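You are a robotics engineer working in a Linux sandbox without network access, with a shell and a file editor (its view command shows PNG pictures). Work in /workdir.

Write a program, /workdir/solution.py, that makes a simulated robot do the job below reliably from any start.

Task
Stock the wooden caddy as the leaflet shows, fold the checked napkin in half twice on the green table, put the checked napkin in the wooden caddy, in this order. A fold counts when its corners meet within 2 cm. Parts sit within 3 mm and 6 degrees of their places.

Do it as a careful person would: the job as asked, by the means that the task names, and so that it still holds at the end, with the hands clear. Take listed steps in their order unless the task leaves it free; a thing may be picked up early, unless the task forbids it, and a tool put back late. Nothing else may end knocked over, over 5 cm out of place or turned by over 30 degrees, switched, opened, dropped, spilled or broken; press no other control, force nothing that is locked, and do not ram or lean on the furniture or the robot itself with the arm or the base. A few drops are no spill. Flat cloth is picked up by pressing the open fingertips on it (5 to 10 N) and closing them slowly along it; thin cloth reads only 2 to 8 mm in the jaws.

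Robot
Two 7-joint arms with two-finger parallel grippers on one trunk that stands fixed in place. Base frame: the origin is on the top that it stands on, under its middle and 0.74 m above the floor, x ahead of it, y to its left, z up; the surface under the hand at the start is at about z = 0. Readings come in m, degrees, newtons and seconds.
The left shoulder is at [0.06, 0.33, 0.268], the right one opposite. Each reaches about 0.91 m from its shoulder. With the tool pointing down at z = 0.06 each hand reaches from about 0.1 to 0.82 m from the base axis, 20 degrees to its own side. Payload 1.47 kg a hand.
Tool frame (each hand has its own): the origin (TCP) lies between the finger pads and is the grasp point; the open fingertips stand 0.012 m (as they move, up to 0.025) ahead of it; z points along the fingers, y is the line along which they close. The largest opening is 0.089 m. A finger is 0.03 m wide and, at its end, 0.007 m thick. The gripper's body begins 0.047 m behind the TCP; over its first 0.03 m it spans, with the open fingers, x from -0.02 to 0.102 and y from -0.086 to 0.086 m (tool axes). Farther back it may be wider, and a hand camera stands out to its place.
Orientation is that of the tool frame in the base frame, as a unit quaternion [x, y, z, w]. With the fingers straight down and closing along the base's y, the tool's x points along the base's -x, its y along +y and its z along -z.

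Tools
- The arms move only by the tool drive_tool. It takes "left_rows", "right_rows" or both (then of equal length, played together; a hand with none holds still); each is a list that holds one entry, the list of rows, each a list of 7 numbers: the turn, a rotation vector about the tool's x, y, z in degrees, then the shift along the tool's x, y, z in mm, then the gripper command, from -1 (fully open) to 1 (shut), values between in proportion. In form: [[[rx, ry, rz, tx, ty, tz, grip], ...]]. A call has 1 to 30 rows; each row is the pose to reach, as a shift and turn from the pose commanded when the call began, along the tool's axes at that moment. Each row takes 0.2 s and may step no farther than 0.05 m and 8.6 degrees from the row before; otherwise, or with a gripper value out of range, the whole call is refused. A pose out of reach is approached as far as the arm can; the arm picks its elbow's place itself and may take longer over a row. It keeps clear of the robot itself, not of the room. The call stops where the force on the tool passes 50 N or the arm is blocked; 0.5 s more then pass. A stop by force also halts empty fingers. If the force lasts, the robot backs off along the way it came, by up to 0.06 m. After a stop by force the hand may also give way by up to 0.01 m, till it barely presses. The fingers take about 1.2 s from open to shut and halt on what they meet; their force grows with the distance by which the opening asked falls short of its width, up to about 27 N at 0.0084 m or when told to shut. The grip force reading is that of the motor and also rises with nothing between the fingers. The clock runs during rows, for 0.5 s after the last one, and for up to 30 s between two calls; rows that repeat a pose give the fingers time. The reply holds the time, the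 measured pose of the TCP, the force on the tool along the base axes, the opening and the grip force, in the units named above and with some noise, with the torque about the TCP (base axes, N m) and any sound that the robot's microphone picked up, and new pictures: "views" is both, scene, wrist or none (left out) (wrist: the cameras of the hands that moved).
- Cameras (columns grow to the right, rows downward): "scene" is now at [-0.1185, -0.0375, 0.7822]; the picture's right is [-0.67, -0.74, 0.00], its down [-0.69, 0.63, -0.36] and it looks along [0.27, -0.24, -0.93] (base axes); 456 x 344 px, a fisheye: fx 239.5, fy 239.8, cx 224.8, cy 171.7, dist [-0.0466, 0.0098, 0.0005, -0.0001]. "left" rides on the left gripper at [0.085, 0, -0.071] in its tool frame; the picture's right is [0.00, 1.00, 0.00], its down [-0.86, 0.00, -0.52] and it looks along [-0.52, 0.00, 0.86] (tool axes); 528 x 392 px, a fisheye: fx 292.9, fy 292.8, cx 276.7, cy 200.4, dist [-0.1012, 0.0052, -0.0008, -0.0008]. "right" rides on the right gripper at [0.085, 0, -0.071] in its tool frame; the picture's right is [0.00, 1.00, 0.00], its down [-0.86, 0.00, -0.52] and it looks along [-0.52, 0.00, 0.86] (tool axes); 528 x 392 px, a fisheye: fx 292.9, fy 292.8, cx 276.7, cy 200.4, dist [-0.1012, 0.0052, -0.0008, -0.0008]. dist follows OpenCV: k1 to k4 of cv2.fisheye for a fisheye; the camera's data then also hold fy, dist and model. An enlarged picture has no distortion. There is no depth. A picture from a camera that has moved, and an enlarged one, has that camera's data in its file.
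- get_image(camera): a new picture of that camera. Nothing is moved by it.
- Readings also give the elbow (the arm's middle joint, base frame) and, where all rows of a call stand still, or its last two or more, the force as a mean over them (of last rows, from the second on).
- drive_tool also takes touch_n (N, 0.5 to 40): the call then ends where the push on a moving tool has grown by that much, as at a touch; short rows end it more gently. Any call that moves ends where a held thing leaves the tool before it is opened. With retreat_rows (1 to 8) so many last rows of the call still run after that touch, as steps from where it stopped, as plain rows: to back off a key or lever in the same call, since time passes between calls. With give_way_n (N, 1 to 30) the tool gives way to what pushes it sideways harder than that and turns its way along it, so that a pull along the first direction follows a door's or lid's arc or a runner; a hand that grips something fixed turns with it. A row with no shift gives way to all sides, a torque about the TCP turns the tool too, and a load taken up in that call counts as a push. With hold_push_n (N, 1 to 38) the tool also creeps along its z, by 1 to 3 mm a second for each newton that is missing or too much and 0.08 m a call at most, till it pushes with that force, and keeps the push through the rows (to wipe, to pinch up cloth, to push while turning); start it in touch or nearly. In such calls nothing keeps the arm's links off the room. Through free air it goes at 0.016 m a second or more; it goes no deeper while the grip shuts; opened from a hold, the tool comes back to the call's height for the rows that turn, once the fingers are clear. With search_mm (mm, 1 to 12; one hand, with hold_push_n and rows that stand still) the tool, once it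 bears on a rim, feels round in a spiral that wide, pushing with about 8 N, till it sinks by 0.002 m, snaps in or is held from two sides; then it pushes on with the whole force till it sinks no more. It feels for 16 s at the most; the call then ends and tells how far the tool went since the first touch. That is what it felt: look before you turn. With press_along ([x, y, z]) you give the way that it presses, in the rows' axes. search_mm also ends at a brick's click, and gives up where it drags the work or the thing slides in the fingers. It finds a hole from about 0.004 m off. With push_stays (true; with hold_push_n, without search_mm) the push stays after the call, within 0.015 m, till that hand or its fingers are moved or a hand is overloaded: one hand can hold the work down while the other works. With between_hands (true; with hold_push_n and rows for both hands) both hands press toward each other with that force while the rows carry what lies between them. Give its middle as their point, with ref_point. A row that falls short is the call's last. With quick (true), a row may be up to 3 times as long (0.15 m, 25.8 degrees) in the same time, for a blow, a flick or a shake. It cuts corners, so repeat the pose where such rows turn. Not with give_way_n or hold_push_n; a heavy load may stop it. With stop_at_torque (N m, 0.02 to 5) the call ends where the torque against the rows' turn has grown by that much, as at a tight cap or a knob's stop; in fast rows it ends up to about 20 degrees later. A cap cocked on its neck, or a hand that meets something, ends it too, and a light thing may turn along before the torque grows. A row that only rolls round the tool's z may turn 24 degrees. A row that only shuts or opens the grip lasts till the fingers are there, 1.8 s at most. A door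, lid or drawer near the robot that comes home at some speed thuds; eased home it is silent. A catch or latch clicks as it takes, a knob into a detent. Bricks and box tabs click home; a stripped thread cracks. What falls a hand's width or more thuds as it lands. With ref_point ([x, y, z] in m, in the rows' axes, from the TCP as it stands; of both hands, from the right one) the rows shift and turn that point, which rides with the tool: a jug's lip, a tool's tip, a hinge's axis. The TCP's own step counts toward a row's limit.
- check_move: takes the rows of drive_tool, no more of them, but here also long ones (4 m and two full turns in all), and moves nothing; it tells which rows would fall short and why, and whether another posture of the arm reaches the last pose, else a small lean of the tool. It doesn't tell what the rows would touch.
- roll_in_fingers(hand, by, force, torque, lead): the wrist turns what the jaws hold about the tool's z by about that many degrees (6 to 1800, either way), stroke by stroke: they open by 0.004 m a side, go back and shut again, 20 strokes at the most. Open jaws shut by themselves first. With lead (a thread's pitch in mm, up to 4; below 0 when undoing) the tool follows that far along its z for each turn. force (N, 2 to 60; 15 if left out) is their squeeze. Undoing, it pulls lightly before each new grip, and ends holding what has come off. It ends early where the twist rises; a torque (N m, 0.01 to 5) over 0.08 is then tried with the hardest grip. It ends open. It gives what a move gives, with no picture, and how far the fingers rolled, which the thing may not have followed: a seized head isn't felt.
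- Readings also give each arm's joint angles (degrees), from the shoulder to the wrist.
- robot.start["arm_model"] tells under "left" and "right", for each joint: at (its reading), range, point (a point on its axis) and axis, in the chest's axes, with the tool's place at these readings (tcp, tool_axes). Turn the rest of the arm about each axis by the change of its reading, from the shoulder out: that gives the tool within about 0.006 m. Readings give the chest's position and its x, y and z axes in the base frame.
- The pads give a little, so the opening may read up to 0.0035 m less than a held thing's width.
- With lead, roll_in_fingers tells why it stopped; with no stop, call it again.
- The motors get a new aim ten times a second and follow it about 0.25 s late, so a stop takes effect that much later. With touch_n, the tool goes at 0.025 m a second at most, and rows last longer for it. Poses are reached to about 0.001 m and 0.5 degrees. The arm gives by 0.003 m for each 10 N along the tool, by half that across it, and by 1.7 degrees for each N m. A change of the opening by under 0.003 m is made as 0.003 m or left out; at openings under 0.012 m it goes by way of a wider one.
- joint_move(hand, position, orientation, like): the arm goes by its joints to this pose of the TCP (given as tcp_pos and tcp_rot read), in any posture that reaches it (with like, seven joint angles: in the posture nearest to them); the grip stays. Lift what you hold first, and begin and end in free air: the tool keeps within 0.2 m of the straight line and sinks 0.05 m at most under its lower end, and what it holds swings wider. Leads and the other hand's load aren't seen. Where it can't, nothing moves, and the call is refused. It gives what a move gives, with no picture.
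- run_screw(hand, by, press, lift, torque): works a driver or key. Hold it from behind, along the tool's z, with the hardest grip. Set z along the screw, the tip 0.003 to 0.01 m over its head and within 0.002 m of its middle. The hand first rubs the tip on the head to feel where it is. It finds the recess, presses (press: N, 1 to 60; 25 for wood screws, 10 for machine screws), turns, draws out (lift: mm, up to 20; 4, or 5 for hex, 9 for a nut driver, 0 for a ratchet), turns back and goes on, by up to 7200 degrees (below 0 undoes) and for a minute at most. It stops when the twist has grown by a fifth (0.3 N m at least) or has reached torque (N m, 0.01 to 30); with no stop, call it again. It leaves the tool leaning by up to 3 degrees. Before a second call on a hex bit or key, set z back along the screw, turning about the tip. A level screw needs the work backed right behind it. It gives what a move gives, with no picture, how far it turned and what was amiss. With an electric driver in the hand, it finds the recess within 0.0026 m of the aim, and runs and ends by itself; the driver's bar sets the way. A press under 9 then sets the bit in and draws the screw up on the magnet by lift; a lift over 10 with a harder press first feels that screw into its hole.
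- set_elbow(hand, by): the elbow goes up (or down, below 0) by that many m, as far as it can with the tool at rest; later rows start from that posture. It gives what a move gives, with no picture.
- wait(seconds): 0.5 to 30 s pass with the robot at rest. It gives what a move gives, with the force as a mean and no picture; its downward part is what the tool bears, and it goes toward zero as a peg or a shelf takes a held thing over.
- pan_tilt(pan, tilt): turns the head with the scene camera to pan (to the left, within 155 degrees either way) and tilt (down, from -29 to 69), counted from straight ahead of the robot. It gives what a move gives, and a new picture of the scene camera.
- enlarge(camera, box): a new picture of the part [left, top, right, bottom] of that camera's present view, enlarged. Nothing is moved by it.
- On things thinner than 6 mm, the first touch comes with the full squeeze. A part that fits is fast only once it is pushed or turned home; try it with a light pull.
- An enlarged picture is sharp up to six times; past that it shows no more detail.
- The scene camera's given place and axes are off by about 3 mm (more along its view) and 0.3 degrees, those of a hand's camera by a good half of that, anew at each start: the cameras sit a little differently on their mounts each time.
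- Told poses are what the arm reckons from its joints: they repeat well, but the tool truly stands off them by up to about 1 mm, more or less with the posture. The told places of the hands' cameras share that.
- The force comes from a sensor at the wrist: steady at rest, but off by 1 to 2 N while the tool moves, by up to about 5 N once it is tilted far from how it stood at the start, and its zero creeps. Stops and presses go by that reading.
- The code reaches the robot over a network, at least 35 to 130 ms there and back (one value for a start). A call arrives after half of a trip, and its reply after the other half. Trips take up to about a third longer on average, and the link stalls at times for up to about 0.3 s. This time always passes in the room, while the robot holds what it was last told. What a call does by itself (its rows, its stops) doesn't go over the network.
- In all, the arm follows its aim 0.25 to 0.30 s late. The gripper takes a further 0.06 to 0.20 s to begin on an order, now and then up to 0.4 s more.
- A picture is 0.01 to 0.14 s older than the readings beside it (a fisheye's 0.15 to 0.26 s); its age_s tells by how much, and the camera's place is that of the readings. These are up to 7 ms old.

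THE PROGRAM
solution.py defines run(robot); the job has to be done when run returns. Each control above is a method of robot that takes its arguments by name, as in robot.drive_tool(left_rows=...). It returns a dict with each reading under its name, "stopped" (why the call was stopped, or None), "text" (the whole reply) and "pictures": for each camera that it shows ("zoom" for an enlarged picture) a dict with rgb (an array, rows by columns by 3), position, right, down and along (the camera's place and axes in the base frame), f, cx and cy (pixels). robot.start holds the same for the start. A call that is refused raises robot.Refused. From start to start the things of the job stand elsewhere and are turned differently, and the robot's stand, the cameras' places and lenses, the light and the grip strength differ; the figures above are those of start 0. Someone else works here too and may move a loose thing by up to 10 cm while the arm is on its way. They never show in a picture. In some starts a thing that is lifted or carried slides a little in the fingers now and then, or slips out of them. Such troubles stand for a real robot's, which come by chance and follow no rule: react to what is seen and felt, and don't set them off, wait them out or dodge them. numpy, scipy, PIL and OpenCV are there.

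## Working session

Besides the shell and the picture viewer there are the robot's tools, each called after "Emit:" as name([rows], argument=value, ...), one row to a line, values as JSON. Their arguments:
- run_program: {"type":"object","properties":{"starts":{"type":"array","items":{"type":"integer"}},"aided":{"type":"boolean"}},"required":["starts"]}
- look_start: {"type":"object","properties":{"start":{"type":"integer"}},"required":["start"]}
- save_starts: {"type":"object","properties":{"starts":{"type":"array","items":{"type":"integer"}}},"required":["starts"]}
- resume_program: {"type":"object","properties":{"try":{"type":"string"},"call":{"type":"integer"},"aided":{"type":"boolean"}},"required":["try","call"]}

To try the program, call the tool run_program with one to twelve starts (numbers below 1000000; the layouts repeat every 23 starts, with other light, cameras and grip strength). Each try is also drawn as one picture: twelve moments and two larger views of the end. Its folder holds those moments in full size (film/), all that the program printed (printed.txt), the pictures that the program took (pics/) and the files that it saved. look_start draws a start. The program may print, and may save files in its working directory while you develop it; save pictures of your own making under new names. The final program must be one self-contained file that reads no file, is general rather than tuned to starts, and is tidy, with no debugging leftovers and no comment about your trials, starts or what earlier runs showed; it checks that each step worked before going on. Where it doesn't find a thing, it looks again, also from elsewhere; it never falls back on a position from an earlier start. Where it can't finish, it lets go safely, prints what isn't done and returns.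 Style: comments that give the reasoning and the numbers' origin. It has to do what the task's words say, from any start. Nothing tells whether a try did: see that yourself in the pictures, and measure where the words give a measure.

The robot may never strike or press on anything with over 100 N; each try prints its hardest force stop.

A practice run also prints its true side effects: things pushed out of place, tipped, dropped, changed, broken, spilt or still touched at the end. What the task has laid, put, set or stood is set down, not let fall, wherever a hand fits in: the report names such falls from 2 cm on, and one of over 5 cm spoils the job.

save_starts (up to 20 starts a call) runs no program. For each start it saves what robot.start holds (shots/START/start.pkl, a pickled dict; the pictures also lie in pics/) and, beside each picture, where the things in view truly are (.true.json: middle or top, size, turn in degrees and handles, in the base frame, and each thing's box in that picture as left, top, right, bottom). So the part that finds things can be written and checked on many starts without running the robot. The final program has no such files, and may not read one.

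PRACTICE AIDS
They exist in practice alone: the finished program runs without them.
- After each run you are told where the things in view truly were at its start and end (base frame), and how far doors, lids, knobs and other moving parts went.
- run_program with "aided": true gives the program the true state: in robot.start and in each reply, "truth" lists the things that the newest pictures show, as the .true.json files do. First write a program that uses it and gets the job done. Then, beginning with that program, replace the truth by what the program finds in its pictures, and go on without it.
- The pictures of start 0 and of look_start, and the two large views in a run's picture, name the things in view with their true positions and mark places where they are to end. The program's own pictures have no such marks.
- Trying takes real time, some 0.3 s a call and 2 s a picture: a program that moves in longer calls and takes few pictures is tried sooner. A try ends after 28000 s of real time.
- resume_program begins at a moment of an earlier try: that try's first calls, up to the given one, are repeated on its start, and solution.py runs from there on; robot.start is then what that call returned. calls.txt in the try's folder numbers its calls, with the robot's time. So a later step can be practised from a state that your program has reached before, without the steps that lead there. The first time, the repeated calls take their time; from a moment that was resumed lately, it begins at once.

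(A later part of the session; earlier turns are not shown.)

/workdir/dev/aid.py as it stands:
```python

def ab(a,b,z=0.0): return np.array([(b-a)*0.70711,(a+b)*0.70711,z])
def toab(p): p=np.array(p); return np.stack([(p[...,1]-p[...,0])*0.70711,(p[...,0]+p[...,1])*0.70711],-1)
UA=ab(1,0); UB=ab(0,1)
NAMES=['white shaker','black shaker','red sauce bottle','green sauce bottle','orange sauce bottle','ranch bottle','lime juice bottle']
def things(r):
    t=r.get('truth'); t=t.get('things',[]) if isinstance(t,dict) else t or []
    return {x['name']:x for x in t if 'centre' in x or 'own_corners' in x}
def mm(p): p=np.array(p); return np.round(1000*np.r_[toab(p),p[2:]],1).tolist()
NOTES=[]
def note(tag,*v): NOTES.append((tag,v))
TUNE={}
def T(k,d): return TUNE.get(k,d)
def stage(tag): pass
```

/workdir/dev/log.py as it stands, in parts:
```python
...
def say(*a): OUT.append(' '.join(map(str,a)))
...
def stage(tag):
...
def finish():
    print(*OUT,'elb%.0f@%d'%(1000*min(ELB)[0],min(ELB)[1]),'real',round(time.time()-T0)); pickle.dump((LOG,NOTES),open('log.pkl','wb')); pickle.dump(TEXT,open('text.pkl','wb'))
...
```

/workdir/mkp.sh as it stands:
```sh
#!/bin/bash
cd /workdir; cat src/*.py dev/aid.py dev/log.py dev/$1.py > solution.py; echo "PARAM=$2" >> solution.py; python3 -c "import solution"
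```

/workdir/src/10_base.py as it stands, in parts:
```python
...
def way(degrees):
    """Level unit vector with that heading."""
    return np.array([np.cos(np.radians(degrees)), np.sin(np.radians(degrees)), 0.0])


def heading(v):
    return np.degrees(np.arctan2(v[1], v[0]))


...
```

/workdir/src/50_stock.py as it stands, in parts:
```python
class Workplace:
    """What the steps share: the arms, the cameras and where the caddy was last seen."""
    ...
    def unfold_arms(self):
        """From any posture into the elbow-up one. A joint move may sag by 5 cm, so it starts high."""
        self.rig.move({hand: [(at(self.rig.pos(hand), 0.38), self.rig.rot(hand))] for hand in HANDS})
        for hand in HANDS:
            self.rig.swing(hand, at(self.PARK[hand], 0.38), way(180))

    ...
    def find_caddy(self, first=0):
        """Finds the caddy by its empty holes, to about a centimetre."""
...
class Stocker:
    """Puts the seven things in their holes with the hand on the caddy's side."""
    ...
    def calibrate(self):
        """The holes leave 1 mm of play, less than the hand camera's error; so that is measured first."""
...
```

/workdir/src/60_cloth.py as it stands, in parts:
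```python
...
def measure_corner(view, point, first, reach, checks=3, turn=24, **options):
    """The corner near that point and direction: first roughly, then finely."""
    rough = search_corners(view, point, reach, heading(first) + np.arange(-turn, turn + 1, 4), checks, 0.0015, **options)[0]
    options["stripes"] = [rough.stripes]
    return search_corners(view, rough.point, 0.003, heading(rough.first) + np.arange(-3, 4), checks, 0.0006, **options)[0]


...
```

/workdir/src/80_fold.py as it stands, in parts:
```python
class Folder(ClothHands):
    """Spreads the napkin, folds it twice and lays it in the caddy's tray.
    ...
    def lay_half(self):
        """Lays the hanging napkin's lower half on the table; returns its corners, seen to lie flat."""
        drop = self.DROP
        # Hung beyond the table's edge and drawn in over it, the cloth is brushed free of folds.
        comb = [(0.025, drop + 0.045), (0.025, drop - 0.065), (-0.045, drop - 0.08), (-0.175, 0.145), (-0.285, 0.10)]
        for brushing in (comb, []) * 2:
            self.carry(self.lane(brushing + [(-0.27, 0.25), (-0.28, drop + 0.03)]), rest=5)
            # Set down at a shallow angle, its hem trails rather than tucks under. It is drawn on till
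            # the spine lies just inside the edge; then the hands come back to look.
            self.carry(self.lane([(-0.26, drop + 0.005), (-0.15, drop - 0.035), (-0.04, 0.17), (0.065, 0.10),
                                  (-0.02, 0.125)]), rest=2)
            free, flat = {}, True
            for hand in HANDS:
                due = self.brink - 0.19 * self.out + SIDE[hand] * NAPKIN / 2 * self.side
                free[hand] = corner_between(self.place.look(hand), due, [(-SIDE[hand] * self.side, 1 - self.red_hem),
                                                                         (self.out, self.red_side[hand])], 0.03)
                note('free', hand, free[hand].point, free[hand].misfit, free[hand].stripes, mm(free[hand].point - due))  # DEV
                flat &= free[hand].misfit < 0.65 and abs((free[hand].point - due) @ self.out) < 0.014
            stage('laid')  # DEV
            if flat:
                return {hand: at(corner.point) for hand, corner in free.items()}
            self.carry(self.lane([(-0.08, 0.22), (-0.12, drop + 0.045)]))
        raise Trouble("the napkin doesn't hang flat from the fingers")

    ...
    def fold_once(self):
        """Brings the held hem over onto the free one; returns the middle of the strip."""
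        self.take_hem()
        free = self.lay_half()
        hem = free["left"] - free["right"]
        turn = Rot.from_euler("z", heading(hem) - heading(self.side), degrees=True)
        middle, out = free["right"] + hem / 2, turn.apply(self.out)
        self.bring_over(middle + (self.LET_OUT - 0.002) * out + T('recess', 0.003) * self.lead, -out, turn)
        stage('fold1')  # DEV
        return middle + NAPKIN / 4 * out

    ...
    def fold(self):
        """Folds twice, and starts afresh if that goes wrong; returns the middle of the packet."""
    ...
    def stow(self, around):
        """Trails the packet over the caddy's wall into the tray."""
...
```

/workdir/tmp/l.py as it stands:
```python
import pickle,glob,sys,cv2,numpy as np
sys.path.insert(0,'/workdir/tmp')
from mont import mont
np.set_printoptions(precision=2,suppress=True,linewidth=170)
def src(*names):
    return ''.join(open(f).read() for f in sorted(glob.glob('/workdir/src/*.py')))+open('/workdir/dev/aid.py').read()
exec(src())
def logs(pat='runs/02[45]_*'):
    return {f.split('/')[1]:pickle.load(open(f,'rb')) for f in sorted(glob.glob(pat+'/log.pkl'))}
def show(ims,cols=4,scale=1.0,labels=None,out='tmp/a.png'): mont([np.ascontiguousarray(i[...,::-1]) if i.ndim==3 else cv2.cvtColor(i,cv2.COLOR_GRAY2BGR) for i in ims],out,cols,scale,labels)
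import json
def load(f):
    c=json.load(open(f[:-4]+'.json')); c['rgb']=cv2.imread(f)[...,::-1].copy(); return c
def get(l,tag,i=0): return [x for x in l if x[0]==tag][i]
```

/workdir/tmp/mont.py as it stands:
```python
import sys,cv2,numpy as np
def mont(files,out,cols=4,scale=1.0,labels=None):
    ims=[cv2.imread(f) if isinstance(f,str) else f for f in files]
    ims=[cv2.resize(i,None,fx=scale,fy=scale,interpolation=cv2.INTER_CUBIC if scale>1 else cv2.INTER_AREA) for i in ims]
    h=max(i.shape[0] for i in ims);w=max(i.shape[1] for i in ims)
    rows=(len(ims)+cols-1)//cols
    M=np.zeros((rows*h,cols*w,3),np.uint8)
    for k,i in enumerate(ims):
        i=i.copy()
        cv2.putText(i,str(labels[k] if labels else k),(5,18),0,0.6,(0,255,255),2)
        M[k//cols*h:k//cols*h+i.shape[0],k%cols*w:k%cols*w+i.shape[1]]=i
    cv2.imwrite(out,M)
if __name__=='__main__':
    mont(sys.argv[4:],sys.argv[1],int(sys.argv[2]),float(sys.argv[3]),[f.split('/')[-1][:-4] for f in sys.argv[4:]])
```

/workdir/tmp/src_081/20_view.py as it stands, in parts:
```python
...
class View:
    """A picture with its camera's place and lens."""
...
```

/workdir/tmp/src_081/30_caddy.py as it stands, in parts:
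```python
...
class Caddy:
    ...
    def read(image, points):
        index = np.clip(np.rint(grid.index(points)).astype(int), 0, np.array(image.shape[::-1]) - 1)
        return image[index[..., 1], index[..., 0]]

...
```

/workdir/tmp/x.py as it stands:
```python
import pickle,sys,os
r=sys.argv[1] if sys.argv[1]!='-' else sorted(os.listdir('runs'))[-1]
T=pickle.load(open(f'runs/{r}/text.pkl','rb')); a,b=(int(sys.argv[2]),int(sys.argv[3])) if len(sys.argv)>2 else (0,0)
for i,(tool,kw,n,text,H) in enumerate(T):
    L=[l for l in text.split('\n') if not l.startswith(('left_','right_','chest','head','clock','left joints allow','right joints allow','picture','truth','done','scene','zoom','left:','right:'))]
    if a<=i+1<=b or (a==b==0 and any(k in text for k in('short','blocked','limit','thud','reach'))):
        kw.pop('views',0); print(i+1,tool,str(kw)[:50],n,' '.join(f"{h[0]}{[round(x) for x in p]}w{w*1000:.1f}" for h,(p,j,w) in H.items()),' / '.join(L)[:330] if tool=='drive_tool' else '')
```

View /workdir/tmp/a.png

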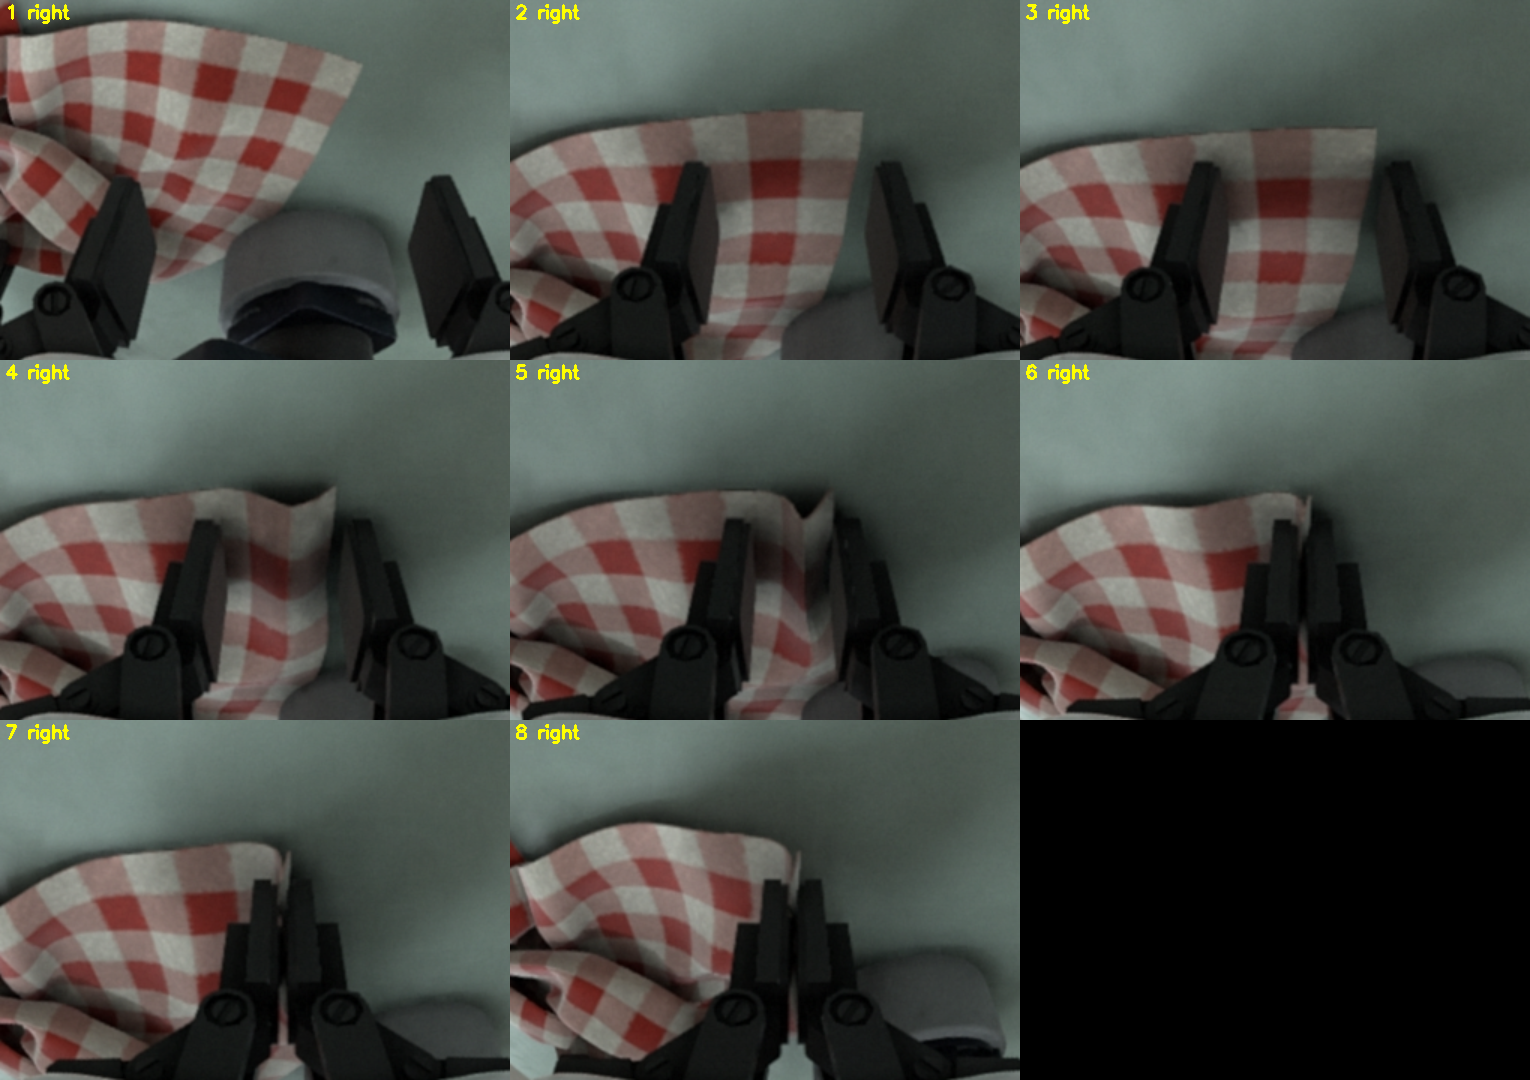

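```bash
cd /workdir; sed -n 43,48p runs/086_start67/calls.txt | cut -c1-400; python3 - <<'E'
exec(open('tmp/l.py').read())
for r in ['086_start67','086_start103','081_start86','081_start89','081_start90','086_start100','086_start81','086_start97','086_start93','086_start94','072_start72','072_start76']:
    LOG,N=pickle.load(open(f'runs/{r}/log.pkl','rb'))
    t,v,k=[n for n in N if n[0]=='corner' and n[1][0]=='right'][-1]
    V=View(LOG[k-1][1])
    c=measure_corner(V,v[1],way(15),0.01,2); wd=measure_corner(V,c.point,c.first,0.003,4,4,stripes=[c.stripes]);w3=measure_corner(V,c.point,c.first,0.003,3,4,stripes=[c.stripes])
    print(r,mm(c.point),'%.0f'%heading(c.second),mm(wd.point),'%.0f'%heading(wd.second),'%.2f %.2f %.2f'%(c.misfit,w3.misfit,wd.misfit),mm(v[3]))
T=pickle.load(open('runs/086_start67/text.pkl','rb'))
for i in (42,43,44,45): print([l for l in T[i][3].split('\n') if l.startswith('right_') and 'joint' not in l and 'elbow' not in l])
T=pickle.load(open('runs/088_start67/text.pkl','rb'))
for i in range(len(T)):
  if T[i][0]=='drive_tool': print([l for l in T[i][3].split('\n') if l.startswith('right_') and 'joint' not in l and 'elbow' not in l])
E
```

```text
43 66.8 s drive_tool
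44 69.0 s drive_tool
45 70.5 s drive_tool
46 74.2 s drive_tool
47 75.1 s drive_tool
48 75.9 s drive_tool
086_start67 [-133.4, -32.5, 2.0] 112 [-134.3, -31.4, 2.0] 115 0.24 0.45 0.53 [-133.5, -31.5, 2.0]
086_start103 [-132.4, -30.9, 2.0] 112 [-132.7, -29.6, 2.0] 114 0.21 0.42 0.46 [-132.8, -31.6, 2.0]
081_start86 [-136.7, -31.1, 2.0] 113 [-137.4, -30.5, 2.0] 115 0.19 0.40 0.47 [-135.8, -30.0, 2.0]
081_start89 [-132.9, -31.1, 2.0] 113 [-133.4, -30.2, 2.0] 115 0.20 0.40 0.44 [-132.8, -31.4, 2.0]
081_start90 [-124.2, -37.0, 2.0] 104 [-126.1, -35.8, 2.0] 108 0.25 0.42 0.40 [-123.5, -37.9, 2.0]
086_start100 [-139.5, -29.4, 2.0] 114 [-140.0, -27.7, 2.0] 116 0.17 0.35 0.35 [-137.5, -28.5, 2.0]
086_start81 [-140.9, -29.8, 2.0] 116 [-140.8, -28.7, 2.0] 117 0.20 0.40 0.39 [-139.9, -27.9, 2.0]
086_start97 [-136.1, -33.8, 2.0] 115 [-136.3, -32.0, 2.0] 116 0.20 0.41 0.41 [-136.3, -32.6, 2.0]
086_start93 [-137.8, -30.1, 2.0] 115 [-137.7, -28.9, 2.0] 116 0.23 0.40 0.38 [-136.8, -30.3, 2.0]
086_start94 [-136.9, -31.1, 2.0] 115 [-137.4, -30.2, 2.0] 117 0.20 0.43 0.46 [-134.9, -31.3, 2.0]
072_start72 [-131.9, -33.9, 2.0] 113 [-132.2, -33.5, 2.0] 114 0.22 0.46 0.57 [-132.6, -33.8, 2.0]
072_start76 [-132.0, -33.2, 2.0] 112 [-132.0, -32.4, 2.0] 114 0.24 0.47 0.48 [-132.6, -31.5, 2.0]
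['right_tcp_pos: [0.0772, -0.0874, 0.0339]', 'right_tcp_rot: [0.839, -0.544, 0.006, -0.008]', 'right_force: [-0.1, -0.6, 0.5]', 'right_mean force: [0.05, -0.15, 0.07]', 'right_wrist_torque: [0.08, -0.01, 0.01]', 'right_gripper_width: 0.0462', 'right_grasp_force: 0.1']
['right_tcp_pos: [0.0773, -0.0877, 0.0241]', 'right_tcp_rot: [0.839, -0.544, 0.008, -0.009]', 'right_force: [0.4, -2.8, 7.8]', 'right_mean force: [0.16, -2.15, 5.93]', 'right_wrist_torque: [-0.05, 0.13, 0.08]', 'right_gripper_width: 0.0469', 'right_grasp_force: 1.4']
['right_tcp_pos: [0.0775, -0.0866, 0.0238]', 'right_tcp_rot: [0.839, -0.544, 0.005, -0.007]', 'right_force: [0.4, -3.6, 10.4]', 'right_mean force: [0.42, -2.54, 8.71]', 'right_wrist_torque: [-0.05, -0.04, 0.01]', 'right_gripper_width: 0.0473', 'right_grasp_force: 1.7']
['right_tcp_pos: [0.0917, -0.0791, 0.0259]', 'right_tcp_rot: [0.839, -0.544, 0.008, -0.017]', 'right_force: [-2.2, -1.3, 12.1]', 'right_mean force: [-0.93, -0.73, 7.76]', 'right_wrist_torque: [-0.01, 0.03, 0.02]', 'right_gripper_width: 0.002', 'right_grasp_force: 28.0']
['right_tcp_pos: [0.0773, -0.0849, 0.0338]', 'right_tcp_rot: [0.818, -0.575, 0.006, -0.01]', 'right_force: [-0.1, -0.2, 0.2]', 'right_mean force: [-0.06, 0.22, 0.14]', 'right_wrist_torque: [0.02, -0.01, 0.01]', 'right_gripper_width: 0.0462', 'right_grasp_force: 0.0']
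['right_tcp_pos: [0.0775, -0.084, 0.024]', 'right_tcp_rot: [0.819, -0.574, 0.006, -0.01]', 'right_force: [-0.5, -1.6, 6.6]', 'right_mean force: [-0.16, -1.64, 5.78]', 'right_wrist_torque: [0.0, -0.05, 0.01]', 'right_gripper_width: 0.0462', 'right_grasp_force: 0.0']
['right_tcp_pos: [0.0823, -0.0811, 0.0253]', 'right_tcp_rot: [0.819, -0.574, 0.006, -0.01]', 'right_force: [-2.0, -2.0, 11.0]', 'right_wrist_torque: [-0.08, -0.08, -0.03]', 'right_gripper_width: 0.0326', 'right_grasp_force: 2.3']
['right_tcp_pos: [0.0867, -0.0807, 0.026]', 'right_tcp_rot: [0.82, -0.573, 0.011, -0.016]', 'right_force: [-3.4, -1.1, 5.9]', 'right_wrist_torque: [0.01, 0.0, 0.01]', 'right_gripper_width: 0.0231', 'right_grasp_force: 0.9']
['right_tcp_pos: [0.0928, -0.079, 0.0256]', 'right_tcp_rot: [0.816, -0.577, 0.018, -0.027]', 'right_force: [-1.7, -2.5, 12.0]', 'right_mean force: [-0.92, -1.48, 8.6]', 'right_wrist_torque: [-0.02, -0.19, 0.0]', 'right_gripper_width: 0.002', 'right_grasp_force: 28.0']
['right_tcp_pos: [0.0943, -0.0795, 0.0329]', 'right_tcp_rot: [0.82, -0.573, 0.001, 0.0]', 'right_force: [0.2, -0.4, 0.0]', 'right_wrist_torque: [0.06, 0.0, 0.01]', 'right_gripper_width: 0.002', 'right_grasp_force: 27.6']
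['right_tcp_pos: [0.0943, -0.0797, 0.0632]', 'right_tcp_rot: [0.82, -0.573, 0.001, 0.0]', 'right_force: [-0.4, -0.3, 0.4]', 'right_wrist_torque: [0.06, -0.08, 0.01]', 'right_gripper_width: 0.002', 'right_grasp_force: 27.7']
```

```bash
cd /workdir; python3 - <<'E'
import re
s=open('src/80_fold.py').read()
s=s.replace("for brushing in (comb, []) * 2:","for brushing in (comb, []):")
s=s.replace("T('recess', 0.003)","T('recess', 0.006)")
s=s.replace("""            stage('laid')  # DEV
""","""            stage('laid')  # DEV
            if TUNE.get('force', 0): flat = False; TUNE['force'] -= 1  # DEV
""")
open('src/80_fold.py','w').write(s)
E
cat > dev/e4.py <<'E'
def run(robot):
    try:
        w=Workplace(robot); w.unfold_arms(); w.find_caddy(); s=Stocker(w); s.calibrate()
        v=int(abs(robot.start['left_tcp_pos'][0])*1e4+robot.start['pictures']['scene']['f']*100)%len(PARAM); TUNE.update(PARAM[v]); say(PARAM[v])
        f=Folder(w); f.stow(f.fold())
    except Trouble as e: say('TROUBLE',e)
    except Exception: say(traceback.format_exc()[-600:])
    finish()
E
./mkp.sh e4 "[{'attempts':3,'force':2}]"
```

```text
(no output)
```

Emit:
run_program(starts=[67,103,86,89,90,93,94,97], aided=true)

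```text
start 67: the program ran to its end; ended at 164 s after 104 calls; force stops 0; side effects: none; picture: runs/089_start67/film.png
truly, at the start (base frame, m): white shaker middle [0.717, -0.297, 0.048], turned 135.0 degrees; black shaker middle [0.674, -0.419, 0.048], turned 135.0 degrees; red sauce bottle middle [0.552, -0.462, 0.055], turned 135.0 degrees; green sauce bottle middle [0.729, -0.364, 0.055], turned 135.0 degrees; orange sauce bottle middle [0.607, -0.407, 0.055], turned 135.0 degrees; ranch bottle middle [0.662, -0.352, 0.055], turned 135.0 degrees; lime juice bottle middle [0.619, -0.474, 0.055], turned 135.0 degrees; checked napkin middle [0.194, 0.027, 0.014], its own corners [[0.247, 0.031, 0.001], [0.231, -0.056, 0.004], [0.12, -0.092, 0.001], [0.168, 0.155, 0.001]], 35% lying open; green table top [0.214, -0.26, 0.0], turned 135.0 degrees; wooden caddy top [0.508, -0.227, 0.006], turned 135.0 degrees; table caddy leaflet middle [0.334, -0.637, 0.133], turned 153.0 degrees; wooden caddy middle [0.486, -0.249, 0.015], turned 135.0 degrees
truly, at the end (base frame, m): red sauce bottle middle [0.552, -0.462, 0.055], turned 135.0 degrees; checked napkin middle [0.336, 0.082, 0.002], its own corners [[0.241, 0.222, 0.001], [0.481, -0.003, 0.001], [0.375, -0.123, 0.001], [0.138, 0.105, 0.001]], 64% lying open; green table top [0.214, -0.26, 0.0], turned 135.0 degrees; wooden caddy top [0.508, -0.227, 0.006], turned 135.0 degrees; wooden caddy middle [0.486, -0.249, 0.015], turned 135.0 degrees; soup bowl middle [0.368, 0.679, 0.194], turned -135.0 degrees; bottle board middle [0.654, -0.4, 0.004], turned 135.0 degrees
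{'attempts': 3, 'force': 2} cr(0.33 0.75) cr(0.19 0.37) cl(0.22 0.61) lw2.4[29,-5:0.4] rw2.4[22,-6:0.7] D284 f(0:4,4 0.36 8,-3) f(1:-0,4 0.27 5,-2) f(0:3,3 0.36 8,-3) f(1:-0,4 0.27 4,1) AFRESH the napkin doesn't hang flat from the fingers cr(0.48 0.54) AFRESH the robot refuses a joint_move: it found no way there; nothing moved cr(0.47 0.52) AFRESH the robot refuses a joint_move: it found no way there; nothing moved TROUBLE the robot refuses a joint_move: it found no way there; nothing moved elb-320@65 real 478

start 103: the program ran to its end; ended at 347 s after 220 calls; force stops 0; side effects: none; picture: runs/089_start103/film.png
truly, at the start (base frame, m): white shaker middle [0.717, -0.297, 0.048], turned 135.0 degrees; black shaker middle [0.674, -0.419, 0.048], turned 135.0 degrees; red sauce bottle middle [0.552, -0.462, 0.055], turned 135.0 degrees; green sauce bottle middle [0.729, -0.364, 0.055], turned 135.0 degrees; orange sauce bottle middle [0.607, -0.407, 0.055], turned 135.0 degrees; ranch bottle middle [0.662, -0.352, 0.055], turned 135.0 degrees; lime juice bottle middle [0.619, -0.474, 0.055], turned 135.0 degrees; checked napkin middle [0.194, 0.027, 0.014], its own corners [[0.247, 0.031, 0.001], [0.231, -0.055, 0.004], [0.12, -0.092, 0.001], [0.168, 0.155, 0.001]], 35% lying open; green table top [0.214, -0.26, 0.0], turned 135.0 degrees; wooden caddy top [0.508, -0.227, 0.006], turned 135.0 degrees; table caddy leaflet middle [0.293, -0.552, 0.133], turned 147.0 degrees; wooden caddy middle [0.486, -0.249, 0.015], turned 135.0 degrees
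truly, at the end (base frame, m): white shaker middle [0.717, -0.297, 0.048], turned 135.0 degrees; black shaker middle [0.674, -0.419, 0.048], turned 135.0 degrees; red sauce bottle middle [0.552, -0.462, 0.055], turned 135.0 degrees; green sauce bottle middle [0.729, -0.364, 0.055], turned 135.0 degrees; orange sauce bottle middle [0.607, -0.407, 0.055], turned 135.0 degrees; ranch bottle middle [0.662, -0.352, 0.055], turned 135.0 degrees; lime juice bottle middle [0.619, -0.474, 0.055], turned 135.0 degrees; checked napkin middle [0.504, -0.22, 0.01], its own corners [[0.396, -0.211, 0.009], [0.393, -0.212, 0.008], [0.389, -0.215, 0.007], [0.399, -0.211, 0.01]], 24% lying open; green table top [0.214, -0.26, 0.0], turned 135.0 degrees; wooden caddy top [0.508, -0.227, 0.006], turned 135.0 degrees; wooden caddy middle [0.486, -0.249, 0.015], turned 135.0 degrees; bottle board middle [0.654, -0.399, 0.004], turned 135.0 degrees; table caddy leaflet middle [0.293, -0.552, 0.133], turned 147.0 degrees; soup bowl middle [0.368, 0.679, 0.194], turned -135.0 degrees
{'attempts': 3, 'force': 2} cr(0.31 0.77) cr(0.20 0.42) cl(0.21 0.62) lw2.3[6:1.3] rw2.1[7:1.3] D288 f(0:3,-2 0.40 4,-9) f(1:-1,2 0.26 1,2) f(0:4,-2 0.37 7,-6) f(1:-1,2 0.26 2,2) AFRESH the napkin doesn't hang flat from the fingers cr(0.35 0.48) cl(0.44 0.47) lw2.1[6:1.3] rw2.3[10,-4:1.0] D288 f(0:3,-1 0.34 12,0) f(1:-0,3 0.26 5,-1) 
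 fold1@118 -5,-1 -6,5 | P(349,168 0.93) el( 0.12 10,-5) er(0:2,-1 0.12 8,-0) lw4.0[19,10,-4,-6:0.8] rw13.2[1,-5,-10,-8:2.0] over 0.00 
 pinched2 -5,-4,17 -6,8,1 J-154 | 
 again@139 -4,-5 -7,8 | el( 0.19 -2,1) er(0:1,-4 0.14 5,-1) lw10.7[19,0,-7:1.1] rw12.0[-5,-18,5:2.3] over 0.00 
 pinched2 -1,-1,13 -7,7,0 J-153 | 
 again@154 -2,-4 -7,7 | el( 0.15 8,-0) er(3:3,-0 0.13 7,2) lw5.3[5:1.7] rw3.2[-8:1.7] over 0.00 
 pinched2 0,6,3 -6,1,0 J-152 | 
 hung 0,6,3 1,-8,3 J-147 | el( 0.23 10,-10) er(1:2,1 0.28 -2,8) t(1:-2,1 0.34 g6,-9) stray 12.2 
 laid2 -0,6,4 -8,-13,2 J-160 | 
 hung 0,6,4 2,-6,3 J-145 | el( 0.22 8,-10) er(1:3,1 0.21 -4,6) t(1:-1,1 0.34 g8,-6) stray 9.8 
 laid2 -1,5,4 -6,-9,0 J-155 | 
 hung -1,5,3 2,-5,2 J-144 | el( 0.23 9,-9) er(1:3,1 0.21 -4,5) t(1:-0,2 0.35 g7,-6) stray 9.3 
 laid2 -0,6,4 -6,-8,0 J-155 | 
 hung 0,6,3 1,-5,2 J-144 | el( 0.23 10,-11) er(1:2,1 0.20 -4,4) t(1:-1,2 0.36 g8,-4) stray 9.1 
 laid2 0,6,4 -6,-8,0 J-154 | 
 fold2@200 -6,-8 1,3 4,1 M13 | W(290,314) tray [2.1, -0.1, 0.0] 0.8 P(171,174 0.91) rw5.3[7:2.5] 
 pinched@213 -6,-9 1,4 3,1 M15 | 
 tray@218 1,-5 -4,5 -1,3 M11 | W(290,314) tray [-1.6, 0.2, 0.0] -0.4 room [6.8, 5.3, 6.0] [43. 22.] [0.166 0.169] elb-323@57 real 1381

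start 86: the program ran to its end; ended at 316 s after 204 calls; force stops 0; side effects: none; picture: runs/089_start86/film.png
truly, at the start (base frame, m): white shaker middle [0.717, -0.297, 0.048], turned 135.0 degrees; black shaker middle [0.674, -0.419, 0.048], turned 135.0 degrees; red sauce bottle middle [0.552, -0.462, 0.055], turned 135.0 degrees; green sauce bottle middle [0.729, -0.364, 0.055], turned 135.0 degrees; orange sauce bottle middle [0.607, -0.407, 0.055], turned 135.0 degrees; ranch bottle middle [0.662, -0.352, 0.055], turned 135.0 degrees; lime juice bottle middle [0.619, -0.474, 0.055], turned 135.0 degrees; checked napkin middle [0.194, 0.027, 0.014], its own corners [[0.247, 0.031, 0.001], [0.231, -0.055, 0.004], [0.12, -0.092, 0.001], [0.168, 0.155, 0.001]], 35% lying open; green table top [0.214, -0.26, 0.0], turned 135.0 degrees; wooden caddy top [0.508, -0.227, 0.006], turned 135.0 degrees; table caddy leaflet middle [0.272, -0.558, 0.133], turned 147.0 degrees; wooden caddy middle [0.486, -0.249, 0.015], turned 135.0 degrees; bottle board middle [0.654, -0.399, 0.004], turned 135.0 degrees
truly, at the end (base frame, m): checked napkin middle [0.297, 0.065, 0.001], its own corners [[0.129, 0.138, 0.001], [0.35, -0.112, 0.001], [0.356, -0.113, 0.001], [0.13, 0.134, 0.002]], 50% lying open; green table top [0.214, -0.26, 0.0], turned 135.0 degrees; wooden caddy top [0.508, -0.227, 0.006], turned 135.0 degrees
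{'attempts': 3, 'force': 2} cr(0.35 0.77) cr(0.19 0.46) cl(0.20 0.56) lw2.4[4:1.3] rw2.4[8:1.3] D288 f(0:6,-1 0.38 7,-6) f(1:-1,3 0.29 2,2) f(0:4,-2 0.37 6,-5) f(1:-0,2 0.28 -0,5) AFRESH the napkin doesn't hang flat from the fingers cr(0.77 0.65) cr(0.85 0.82) AFRESH the napkin's corner isn't where I saw it cr(0.26 0.55) cl(0.25 0.35) lw2.4[1:1.3] rw2.4[5:1.3] D287 f(0:5,-1 0.32 10,-0) f(1:-0,3 0.29 1,-1) 
 fold1@137 -6,-6 -8,4 | P(351,165 0.91) el( 0.15 6,-8) er(0:1,-6 0.15 6,4) lw2.0[20,9:1.1] rw12.5[0,-5:1.7] over 0.00 
 pinched2 -3,-6,24 -6,4,0 J-156 | 
 again@156 -4,-7 -6,4 | el( 0.11 10,2) er(3:4,-0 0.14 5,-0) lw4.8[1,12,16,-2:0.8] rw12.5[-23,5,17,0:1.9] over 0.00 
 pinched2 -10,-6,19 -6,4,0 J-155 | 
 again@172 -4,-5 -5,5 | el( 0.14 1,6) er(3:4,-0 0.14 7,4) lw4.8[21,5,-2,-14,2:1.5] rw11.2[-5,-21,10,4,-0:2.0] over 0.00 
 pinched2 -7,-3,18 -5,4,0 J-153 | 
 again@189 -3,-4 -6,4 | el( 0.20 -2,5) er(3:3,-1 0.13 4,2) lw8.8[18,-2,0:1.2] rw10.8[-9,-25,5:2.4] over 0.00 
 pinched2 -2,1,14 -5,4,0 J-152 | 
 again@204 -4,-2 -5,4 | AFRESH I can't pinch both layers at the end of the strip TROUBLE I can't pinch both layers at the end of the strip elb-332@57 real 1132

start 89: the program ran to its end; ended at 159 s after 102 calls; force stops 0; side effects: none; picture: runs/089_start89/film.png
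truly, at the start (base frame, m): white shaker middle [0.717, -0.297, 0.048], turned 135.0 degrees; black shaker middle [0.674, -0.419, 0.048], turned 135.0 degrees; red sauce bottle middle [0.552, -0.462, 0.055], turned 135.0 degrees; green sauce bottle middle [0.729, -0.364, 0.055], turned 135.0 degrees; orange sauce bottle middle [0.607, -0.407, 0.055], turned 135.0 degrees; ranch bottle middle [0.662, -0.352, 0.055], turned 135.0 degrees; lime juice bottle middle [0.619, -0.474, 0.055], turned 135.0 degrees; checked napkin middle [0.194, 0.027, 0.014], its own corners [[0.247, 0.031, 0.001], [0.231, -0.055, 0.004], [0.12, -0.092, 0.001], [0.168, 0.155, 0.001]], 35% lying open; green table top [0.214, -0.26, 0.0], turned 135.0 degrees; wooden caddy top [0.508, -0.227, 0.006], turned 135.0 degrees; table caddy leaflet middle [0.298, -0.626, 0.133], turned 128.0 degrees; wooden caddy middle [0.486, -0.249, 0.015], turned 135.0 degrees; bottle board middle [0.654, -0.399, 0.004], turned 135.0 degrees
truly, at the end (base frame, m): white shaker middle [0.717, -0.297, 0.048], turned 135.0 degrees; checked napkin middle [0.329, 0.074, 0.001], its own corners [[0.239, 0.221, 0.001], [0.481, -0.003, 0.001], [0.375, -0.126, 0.001], [0.135, 0.103, 0.001]], 60% lying open; green table top [0.214, -0.26, 0.0], turned 135.0 degrees; wooden caddy middle [0.486, -0.249, 0.015], turned 135.0 degrees; soup bowl middle [0.368, 0.679, 0.194], turned -135.0 degrees; bottle board middle [0.654, -0.399, 0.004], turned 135.0 degrees
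{'attempts': 3, 'force': 2} cr(0.29 0.76) cr(0.20 0.43) cl(0.21 0.60) lw2.0[-3:1.3] rw2.4[9:1.3] D288 f(0:4,0 0.38 11,-1) f(1:-0,2 0.27 7,-1) f(0:4,1 0.36 12,0) f(1:-1,2 0.27 8,-2) AFRESH the napkin doesn't hang flat from the fingers cr(0.42 0.51) AFRESH the robot refuses a joint_move: it found no way there; nothing moved cr(0.43 0.52) AFRESH the robot refuses a joint_move: it found no way there; nothing moved TROUBLE the robot refuses a joint_move: it found no way there; nothing moved elb-324@63 real 466

start 90: the program ran to its end; ended at 166 s after 101 calls; force stops 0; side effects: none; picture: runs/089_start90/film.png
truly, at the start (base frame, m): white shaker middle [0.717, -0.297, 0.048], turned 135.0 degrees; black shaker middle [0.674, -0.419, 0.048], turned 135.0 degrees; red sauce bottle middle [0.552, -0.462, 0.055], turned 135.0 degrees; green sauce bottle middle [0.729, -0.364, 0.055], turned 135.0 degrees; orange sauce bottle middle [0.607, -0.407, 0.055], turned 135.0 degrees; ranch bottle middle [0.662, -0.352, 0.055], turned 135.0 degrees; lime juice bottle middle [0.619, -0.474, 0.055], turned 135.0 degrees; checked napkin middle [0.194, 0.027, 0.014], its own corners [[0.247, 0.031, 0.001], [0.231, -0.055, 0.004], [0.12, -0.092, 0.001], [0.168, 0.155, 0.001]], 35% lying open; green table top [0.214, -0.26, 0.0], turned 135.0 degrees; wooden caddy top [0.508, -0.227, 0.006], turned 135.0 degrees; table caddy leaflet middle [0.334, -0.637, 0.133], turned 153.0 degrees; wooden caddy middle [0.486, -0.249, 0.015], turned 135.0 degrees; bottle board middle [0.654, -0.399, 0.004], turned 135.0 degrees
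truly, at the end (base frame, m): white shaker middle [0.717, -0.297, 0.048], turned 135.0 degrees; green sauce bottle middle [0.729, -0.364, 0.055], turned 135.0 degrees; checked napkin middle [0.327, 0.075, 0.003], its own corners [[0.239, 0.221, 0.001], [0.476, -0.007, 0.001], [0.365, -0.125, 0.001], [0.128, 0.101, 0.001]], 61% lying open; green table top [0.214, -0.26, 0.0], turned 135.0 degrees; wooden caddy middle [0.486, -0.249, 0.015], turned 135.0 degrees; soup bowl middle [0.368, 0.679, 0.194], turned -135.0 degrees
{'attempts': 3, 'force': 2} cr(0.30 0.79) cr(0.47 0.40) cl(0.20 0.69) lw2.4[17,3:0.8] rw2.4[2:1.3] D287 f(0:-1,2 0.43 4,-5) f(1:0,0 0.29 7,-5) f(0:-2,2 0.41 3,-3) f(1:-0,0 0.27 5,-1) AFRESH the napkin doesn't hang flat from the fingers cr(0.92 0.78) AFRESH the napkin's corner isn't where I saw it cr(0.92 0.78) AFRESH the napkin's corner isn't where I saw it TROUBLE the napkin's corner isn't where I saw it elb-327@64 real 473

start 93: the program ran to its end; ended at 163 s after 109 calls; force stops 0; side effects: none; picture: runs/089_start93/film.png
truly, at the start (base frame, m): white shaker middle [0.717, -0.297, 0.048], turned 135.0 degrees; black shaker middle [0.674, -0.419, 0.048], turned 135.0 degrees; red sauce bottle middle [0.552, -0.462, 0.055], turned 135.0 degrees; green sauce bottle middle [0.729, -0.364, 0.055], turned 135.0 degrees; orange sauce bottle middle [0.607, -0.407, 0.055], turned 135.0 degrees; ranch bottle middle [0.662, -0.352, 0.055], turned 135.0 degrees; lime juice bottle middle [0.619, -0.474, 0.055], turned 135.0 degrees; checked napkin middle [0.194, 0.027, 0.014], its own corners [[0.247, 0.031, 0.001], [0.231, -0.055, 0.004], [0.12, -0.092, 0.001], [0.168, 0.155, 0.001]], 35% lying open; green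 table top [0.214, -0.26, 0.0], turned 135.0 degrees; wooden caddy top [0.508, -0.227, 0.006], turned 135.0 degrees; table caddy leaflet middle [0.346, -0.633, 0.133], turned 123.0 degrees; wooden caddy middle [0.486, -0.249, 0.015], turned 135.0 degrees
truly, at the end (base frame, m): white shaker middle [0.717, -0.297, 0.048], turned 135.0 degrees; green sauce bottle middle [0.729, -0.364, 0.055], turned 135.0 degrees; checked napkin middle [0.333, 0.063, 0.001], its own corners [[0.257, 0.215, 0.001], [0.464, -0.041, 0.001], [0.339, -0.15, 0.001], [0.139, 0.109, 0.001]], 65% lying open; green table top [0.214, -0.26, 0.0], turned 135.0 degrees; wooden caddy middle [0.486, -0.249, 0.015], turned 135.0 degrees; soup bowl middle [0.368, 0.679, 0.194], turned -135.0 degrees; bottle board middle [0.654, -0.399, 0.004], turned 135.0 degrees
{'attempts': 3, 'force': 2} cr(0.30 0.75) cr(0.22 0.37) cl(0.23 0.70) lw2.4[9:1.3] rw1.9[20,-4:0.7] D285 f(0:3,3 0.36 -0,-3) f(1:-2,-1 0.25 -4,2) f(0:2,2 0.38 0,-2) f(1:-2,-1 0.26 -4,2) AFRESH the napkin doesn't hang flat from the fingers cr(0.47 0.54) AFRESH the robot refuses a joint_move: it found no way there; nothing moved cr(0.48 0.55) cr(0.24 0.28) AFRESH the robot refuses a joint_move: it found no way there; nothing moved TROUBLE the robot refuses a joint_move: it found no way there; nothing moved elb-321@64 real 482

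start 94: the program ran to its end; ended at 161 s after 103 calls; force stops 0; side effects: none; picture: runs/089_start94/film.png
truly, at the start (base frame, m): white shaker middle [0.717, -0.297, 0.048], turned 135.0 degrees; black shaker middle [0.674, -0.419, 0.048], turned 135.0 degrees; red sauce bottle middle [0.552, -0.462, 0.055], turned 135.0 degrees; green sauce bottle middle [0.729, -0.364, 0.055], turned 135.0 degrees; orange sauce bottle middle [0.607, -0.407, 0.055], turned 135.0 degrees; ranch bottle middle [0.662, -0.352, 0.055], turned 135.0 degrees; lime juice bottle middle [0.619, -0.474, 0.055], turned 135.0 degrees; checked napkin middle [0.194, 0.027, 0.014], its own corners [[0.247, 0.031, 0.001], [0.231, -0.055, 0.004], [0.12, -0.092, 0.001], [0.168, 0.155, 0.001]], 35% lying open; green table top [0.214, -0.26, 0.0], turned 135.0 degrees; wooden caddy top [0.508, -0.227, 0.006], turned 135.0 degrees; table caddy leaflet middle [0.264, -0.628, 0.133], turned 122.0 degrees; wooden caddy middle [0.486, -0.249, 0.015], turned 135.0 degrees
truly, at the end (base frame, m): white shaker middle [0.717, -0.297, 0.048], turned 135.0 degrees; green sauce bottle middle [0.729, -0.364, 0.055], turned 135.0 degrees; checked napkin middle [0.327, 0.078, 0.004], its own corners [[0.241, 0.222, 0.001], [0.488, 0.025, 0.006], [0.368, -0.123, 0.001], [0.137, 0.115, 0.001]], 57% lying open; green table top [0.214, -0.26, 0.0], turned 135.0 degrees; wooden caddy middle [0.486, -0.249, 0.015], turned 135.0 degrees; soup bowl middle [0.368, 0.679, 0.194], turned -135.0 degrees; bottle board middle [0.654, -0.399, 0.004], turned 135.0 degrees
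{'attempts': 3, 'force': 2} cr(0.37 0.79) cr(0.20 0.44) cl(0.24 0.68) lw2.3[5:1.3] rw2.3[14,-3:0.9] D286 f(0:1,2 0.39 2,-4) f(1:-0,3 0.29 2,0) f(0:1,2 0.37 3,-4) f(1:-1,3 0.30 2,-1) AFRESH the napkin doesn't hang flat from the fingers cr(0.28 0.37) AFRESH the robot refuses a joint_move: it found no way there; nothing moved cr(0.28 0.39) AFRESH the robot refuses a joint_move: it found no way there; nothing moved TROUBLE the robot refuses a joint_move: it found no way there; nothing moved elb-325@64 real 441

start 97: the program ran to its end; ended at 182 s after 110 calls; force stops 0; side effects: none; picture: runs/089_start97/film.png
truly, at the start (base frame, m): white shaker middle [0.717, -0.297, 0.048], turned 135.0 degrees; black shaker middle [0.674, -0.419, 0.048], turned 135.0 degrees; red sauce bottle middle [0.552, -0.462, 0.055], turned 135.0 degrees; green sauce bottle middle [0.729, -0.364, 0.055], turned 135.0 degrees; orange sauce bottle middle [0.607, -0.407, 0.055], turned 135.0 degrees; ranch bottle middle [0.662, -0.352, 0.055], turned 135.0 degrees; lime juice bottle middle [0.619, -0.474, 0.055], turned 135.0 degrees; checked napkin middle [0.194, 0.027, 0.014], its own corners [[0.247, 0.031, 0.001], [0.231, -0.055, 0.004], [0.12, -0.092, 0.001], [0.168, 0.155, 0.001]], 35% lying open; green table top [0.214, -0.26, 0.0], turned 135.0 degrees; wooden caddy top [0.508, -0.227, 0.006], turned 135.0 degrees; table caddy leaflet middle [0.249, -0.62, 0.133], turned 119.0 degrees; wooden caddy middle [0.486, -0.249, 0.015], turned 135.0 degrees; bottle board middle [0.654, -0.399, 0.004], turned 135.0 degrees
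truly, at the end (base frame, m): checked napkin middle [0.339, 0.087, 0.002], its own corners [[0.245, 0.23, 0.001], [0.48, -0.001, 0.001], [0.375, -0.118, 0.001], [0.14, 0.11, 0.001]], 62% lying open; green table top [0.214, -0.26, 0.0], turned 135.0 degrees; soup bowl middle [0.368, 0.679, 0.194], turned -135.0 degrees
{'attempts': 3, 'force': 2} cr(0.34 0.83) cr(0.21 0.44) cl(0.18 0.63) lw2.4[31,-2:0.4] rw2.4[3:1.3] D288 f(0:3,3 0.39 4,-3) f(1:0,-0 0.27 3,-1) f(0:3,1 0.38 5,-4) f(1:0,-0 0.29 3,-2) AFRESH the napkin doesn't hang flat from the fingers cr(0.96 1.62) AFRESH the napkin's corner isn't where I saw it cr(0.95 1.62) AFRESH the napkin's corner isn't where I saw it TROUBLE the napkin's corner isn't where I saw it elb-317@66 real 508
```

```bash
cd /workdir; python3 - <<'E'
exec(open('tmp/l.py').read())
ims=[];lab=[]
for d in sorted(glob.glob('runs/089*')):
    LOG,N=pickle.load(open(d+'/log.pkl','rb'))
    z=[i for i,l in enumerate(LOG) if l[0]=='zoom'][1]
    ims.append(cv2.resize(np.clip(LOG[z][1]['rgb']*1.3,0,255).astype(np.uint8),(392,392))); lab.append(d[-3:])
show(ims,4,1.0,lab)
E
python3 tmp/x.py 089_start67 62 92 | cut -c1-250
```

```text
62 get_image {'camera': 'right'} [] l[-40, 357, 150]w2.4 r[-323, 358, 150]w2.4 
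63 get_image {'camera': 'scene'} [] l[-40, 357, 150]w2.4 r[-323, 358, 150]w2.4 
64 drive_tool {} [11, 11] l[-41, 258, 368]w2.4 r[-324, 260, 368]w2.4 
65 drive_tool {} [17, 17] l[-42, 99, 354]w2.4 r[-326, 100, 352]w2.4 
66 drive_tool {} [25, 25] l[-40, 357, 150]w2.4 r[-324, 359, 151]w2.4 
67 get_image {'camera': 'left'} [] l[-40, 357, 150]w2.4 r[-324, 359, 151]w2.4 
68 get_image {'camera': 'right'} [] l[-40, 357, 150]w2.4 r[-324, 359, 151]w2.4 
69 get_image {'camera': 'scene'} [] l[-40, 357, 150]w2.4 r[-324, 359, 151]w2.4 
70 drive_tool {} [11, 11] l[-40, 258, 368]w2.4 r[-324, 260, 368]w2.4 
71 drive_tool {} [22, 22] l[-41, 211, 55]w2.4 r[-325, 212, 56]w2.4 
72 drive_tool {} [7, 7] l[-41, 186, 55]w49.6 r[-326, 188, 55]w50.3 
73 drive_tool {} [2, 2] l[-41, 187, 115]w49.6 r[-325, 187, 116]w50.3 
74 drive_tool {} [4, 4] l[-41, 187, 115]w49.6 r[-325, 187, 115]w50.3 
75 drive_tool {} [3, 3] l[-41, 187, 220]w49.6 r[-325, 187, 220]w50.3 
76 drive_tool {} [8] l[-40, 187, 220]w49.6 r[-552, 43, 340]w50.3 
77 joint_move {'hand': 'left', 'position': [0.36, 0.3, 0.24], 'l [] l[-43, 467, 240]w49.6 r[-551, 43, 340]w50.3 
78 joint_move {'hand': 'right', 'position': [0.42, -0.36, 0.34], [] l[-42, 467, 240]w49.6 r[-551, 43, 340]w50.3 
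79 drive_tool {} [1, 1] l[-42, 466, 240]w49.6 r[-551, 43, 340]w50.3 
80 joint_move {'hand': 'left', 'position': [0.36, 0.3, 0.24], 'l [] l[-42, 466, 240]w49.6 r[-551, 43, 340]w50.3 
81 joint_move {'hand': 'right', 'position': [0.42, -0.36, 0.34], [] l[-42, 466, 240]w49.6 r[-551, 43, 340]w50.3 
82 pan_tilt {'pan': 0, 'tilt': 69} [] l[-42, 466, 240]w49.6 r[-551, 43, 340]w50.3 
83 wait {'seconds': 0.5} [] l[-42, 466, 240]w49.6 r[-551, 43, 340]w50.3 
84 get_image {'camera': 'scene'} [] l[-42, 466, 240]w49.6 r[-551, 43, 340]w50.3 
85 enlarge {'camera': 'scene', 'box': [130, 79, 270, 207]} [] l[-42, 466, 240]w49.6 r[-551, 43, 340]w50.3 
86 joint_move {'hand': 'right', 'position': [0.46133419454966496 [] l[-42, 467, 240]w49.6 r[-384, 268, 170]w50.3 
87 drive_tool {} [6] l[-42, 466, 240]w49.6 r[-320, 193, 96]w80.2 
88 get_image {'camera': 'right'} [] l[-42, 466, 240]w49.6 r[-320, 193, 96]w80.2 
89 drive_tool {} [4, 4] l[-42, 466, 240]w49.6 r[-320, 193, 95]w50.3 
90 drive_tool {} [4, 4] l[-42, 466, 240]w49.6 r[-320, 193, 220]w50.3 
91 joint_move {'hand': 'left', 'position': [0.36, 0.3, 0.24], 'l [] l[-42, 466, 240]w49.6 r[-320, 193, 220]w50.3 
92 joint_move {'hand': 'right', 'position': [0.42, -0.36, 0.34], [] l[-42, 466, 240]w49.6 r[-552, 42, 340]w50.3 
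```

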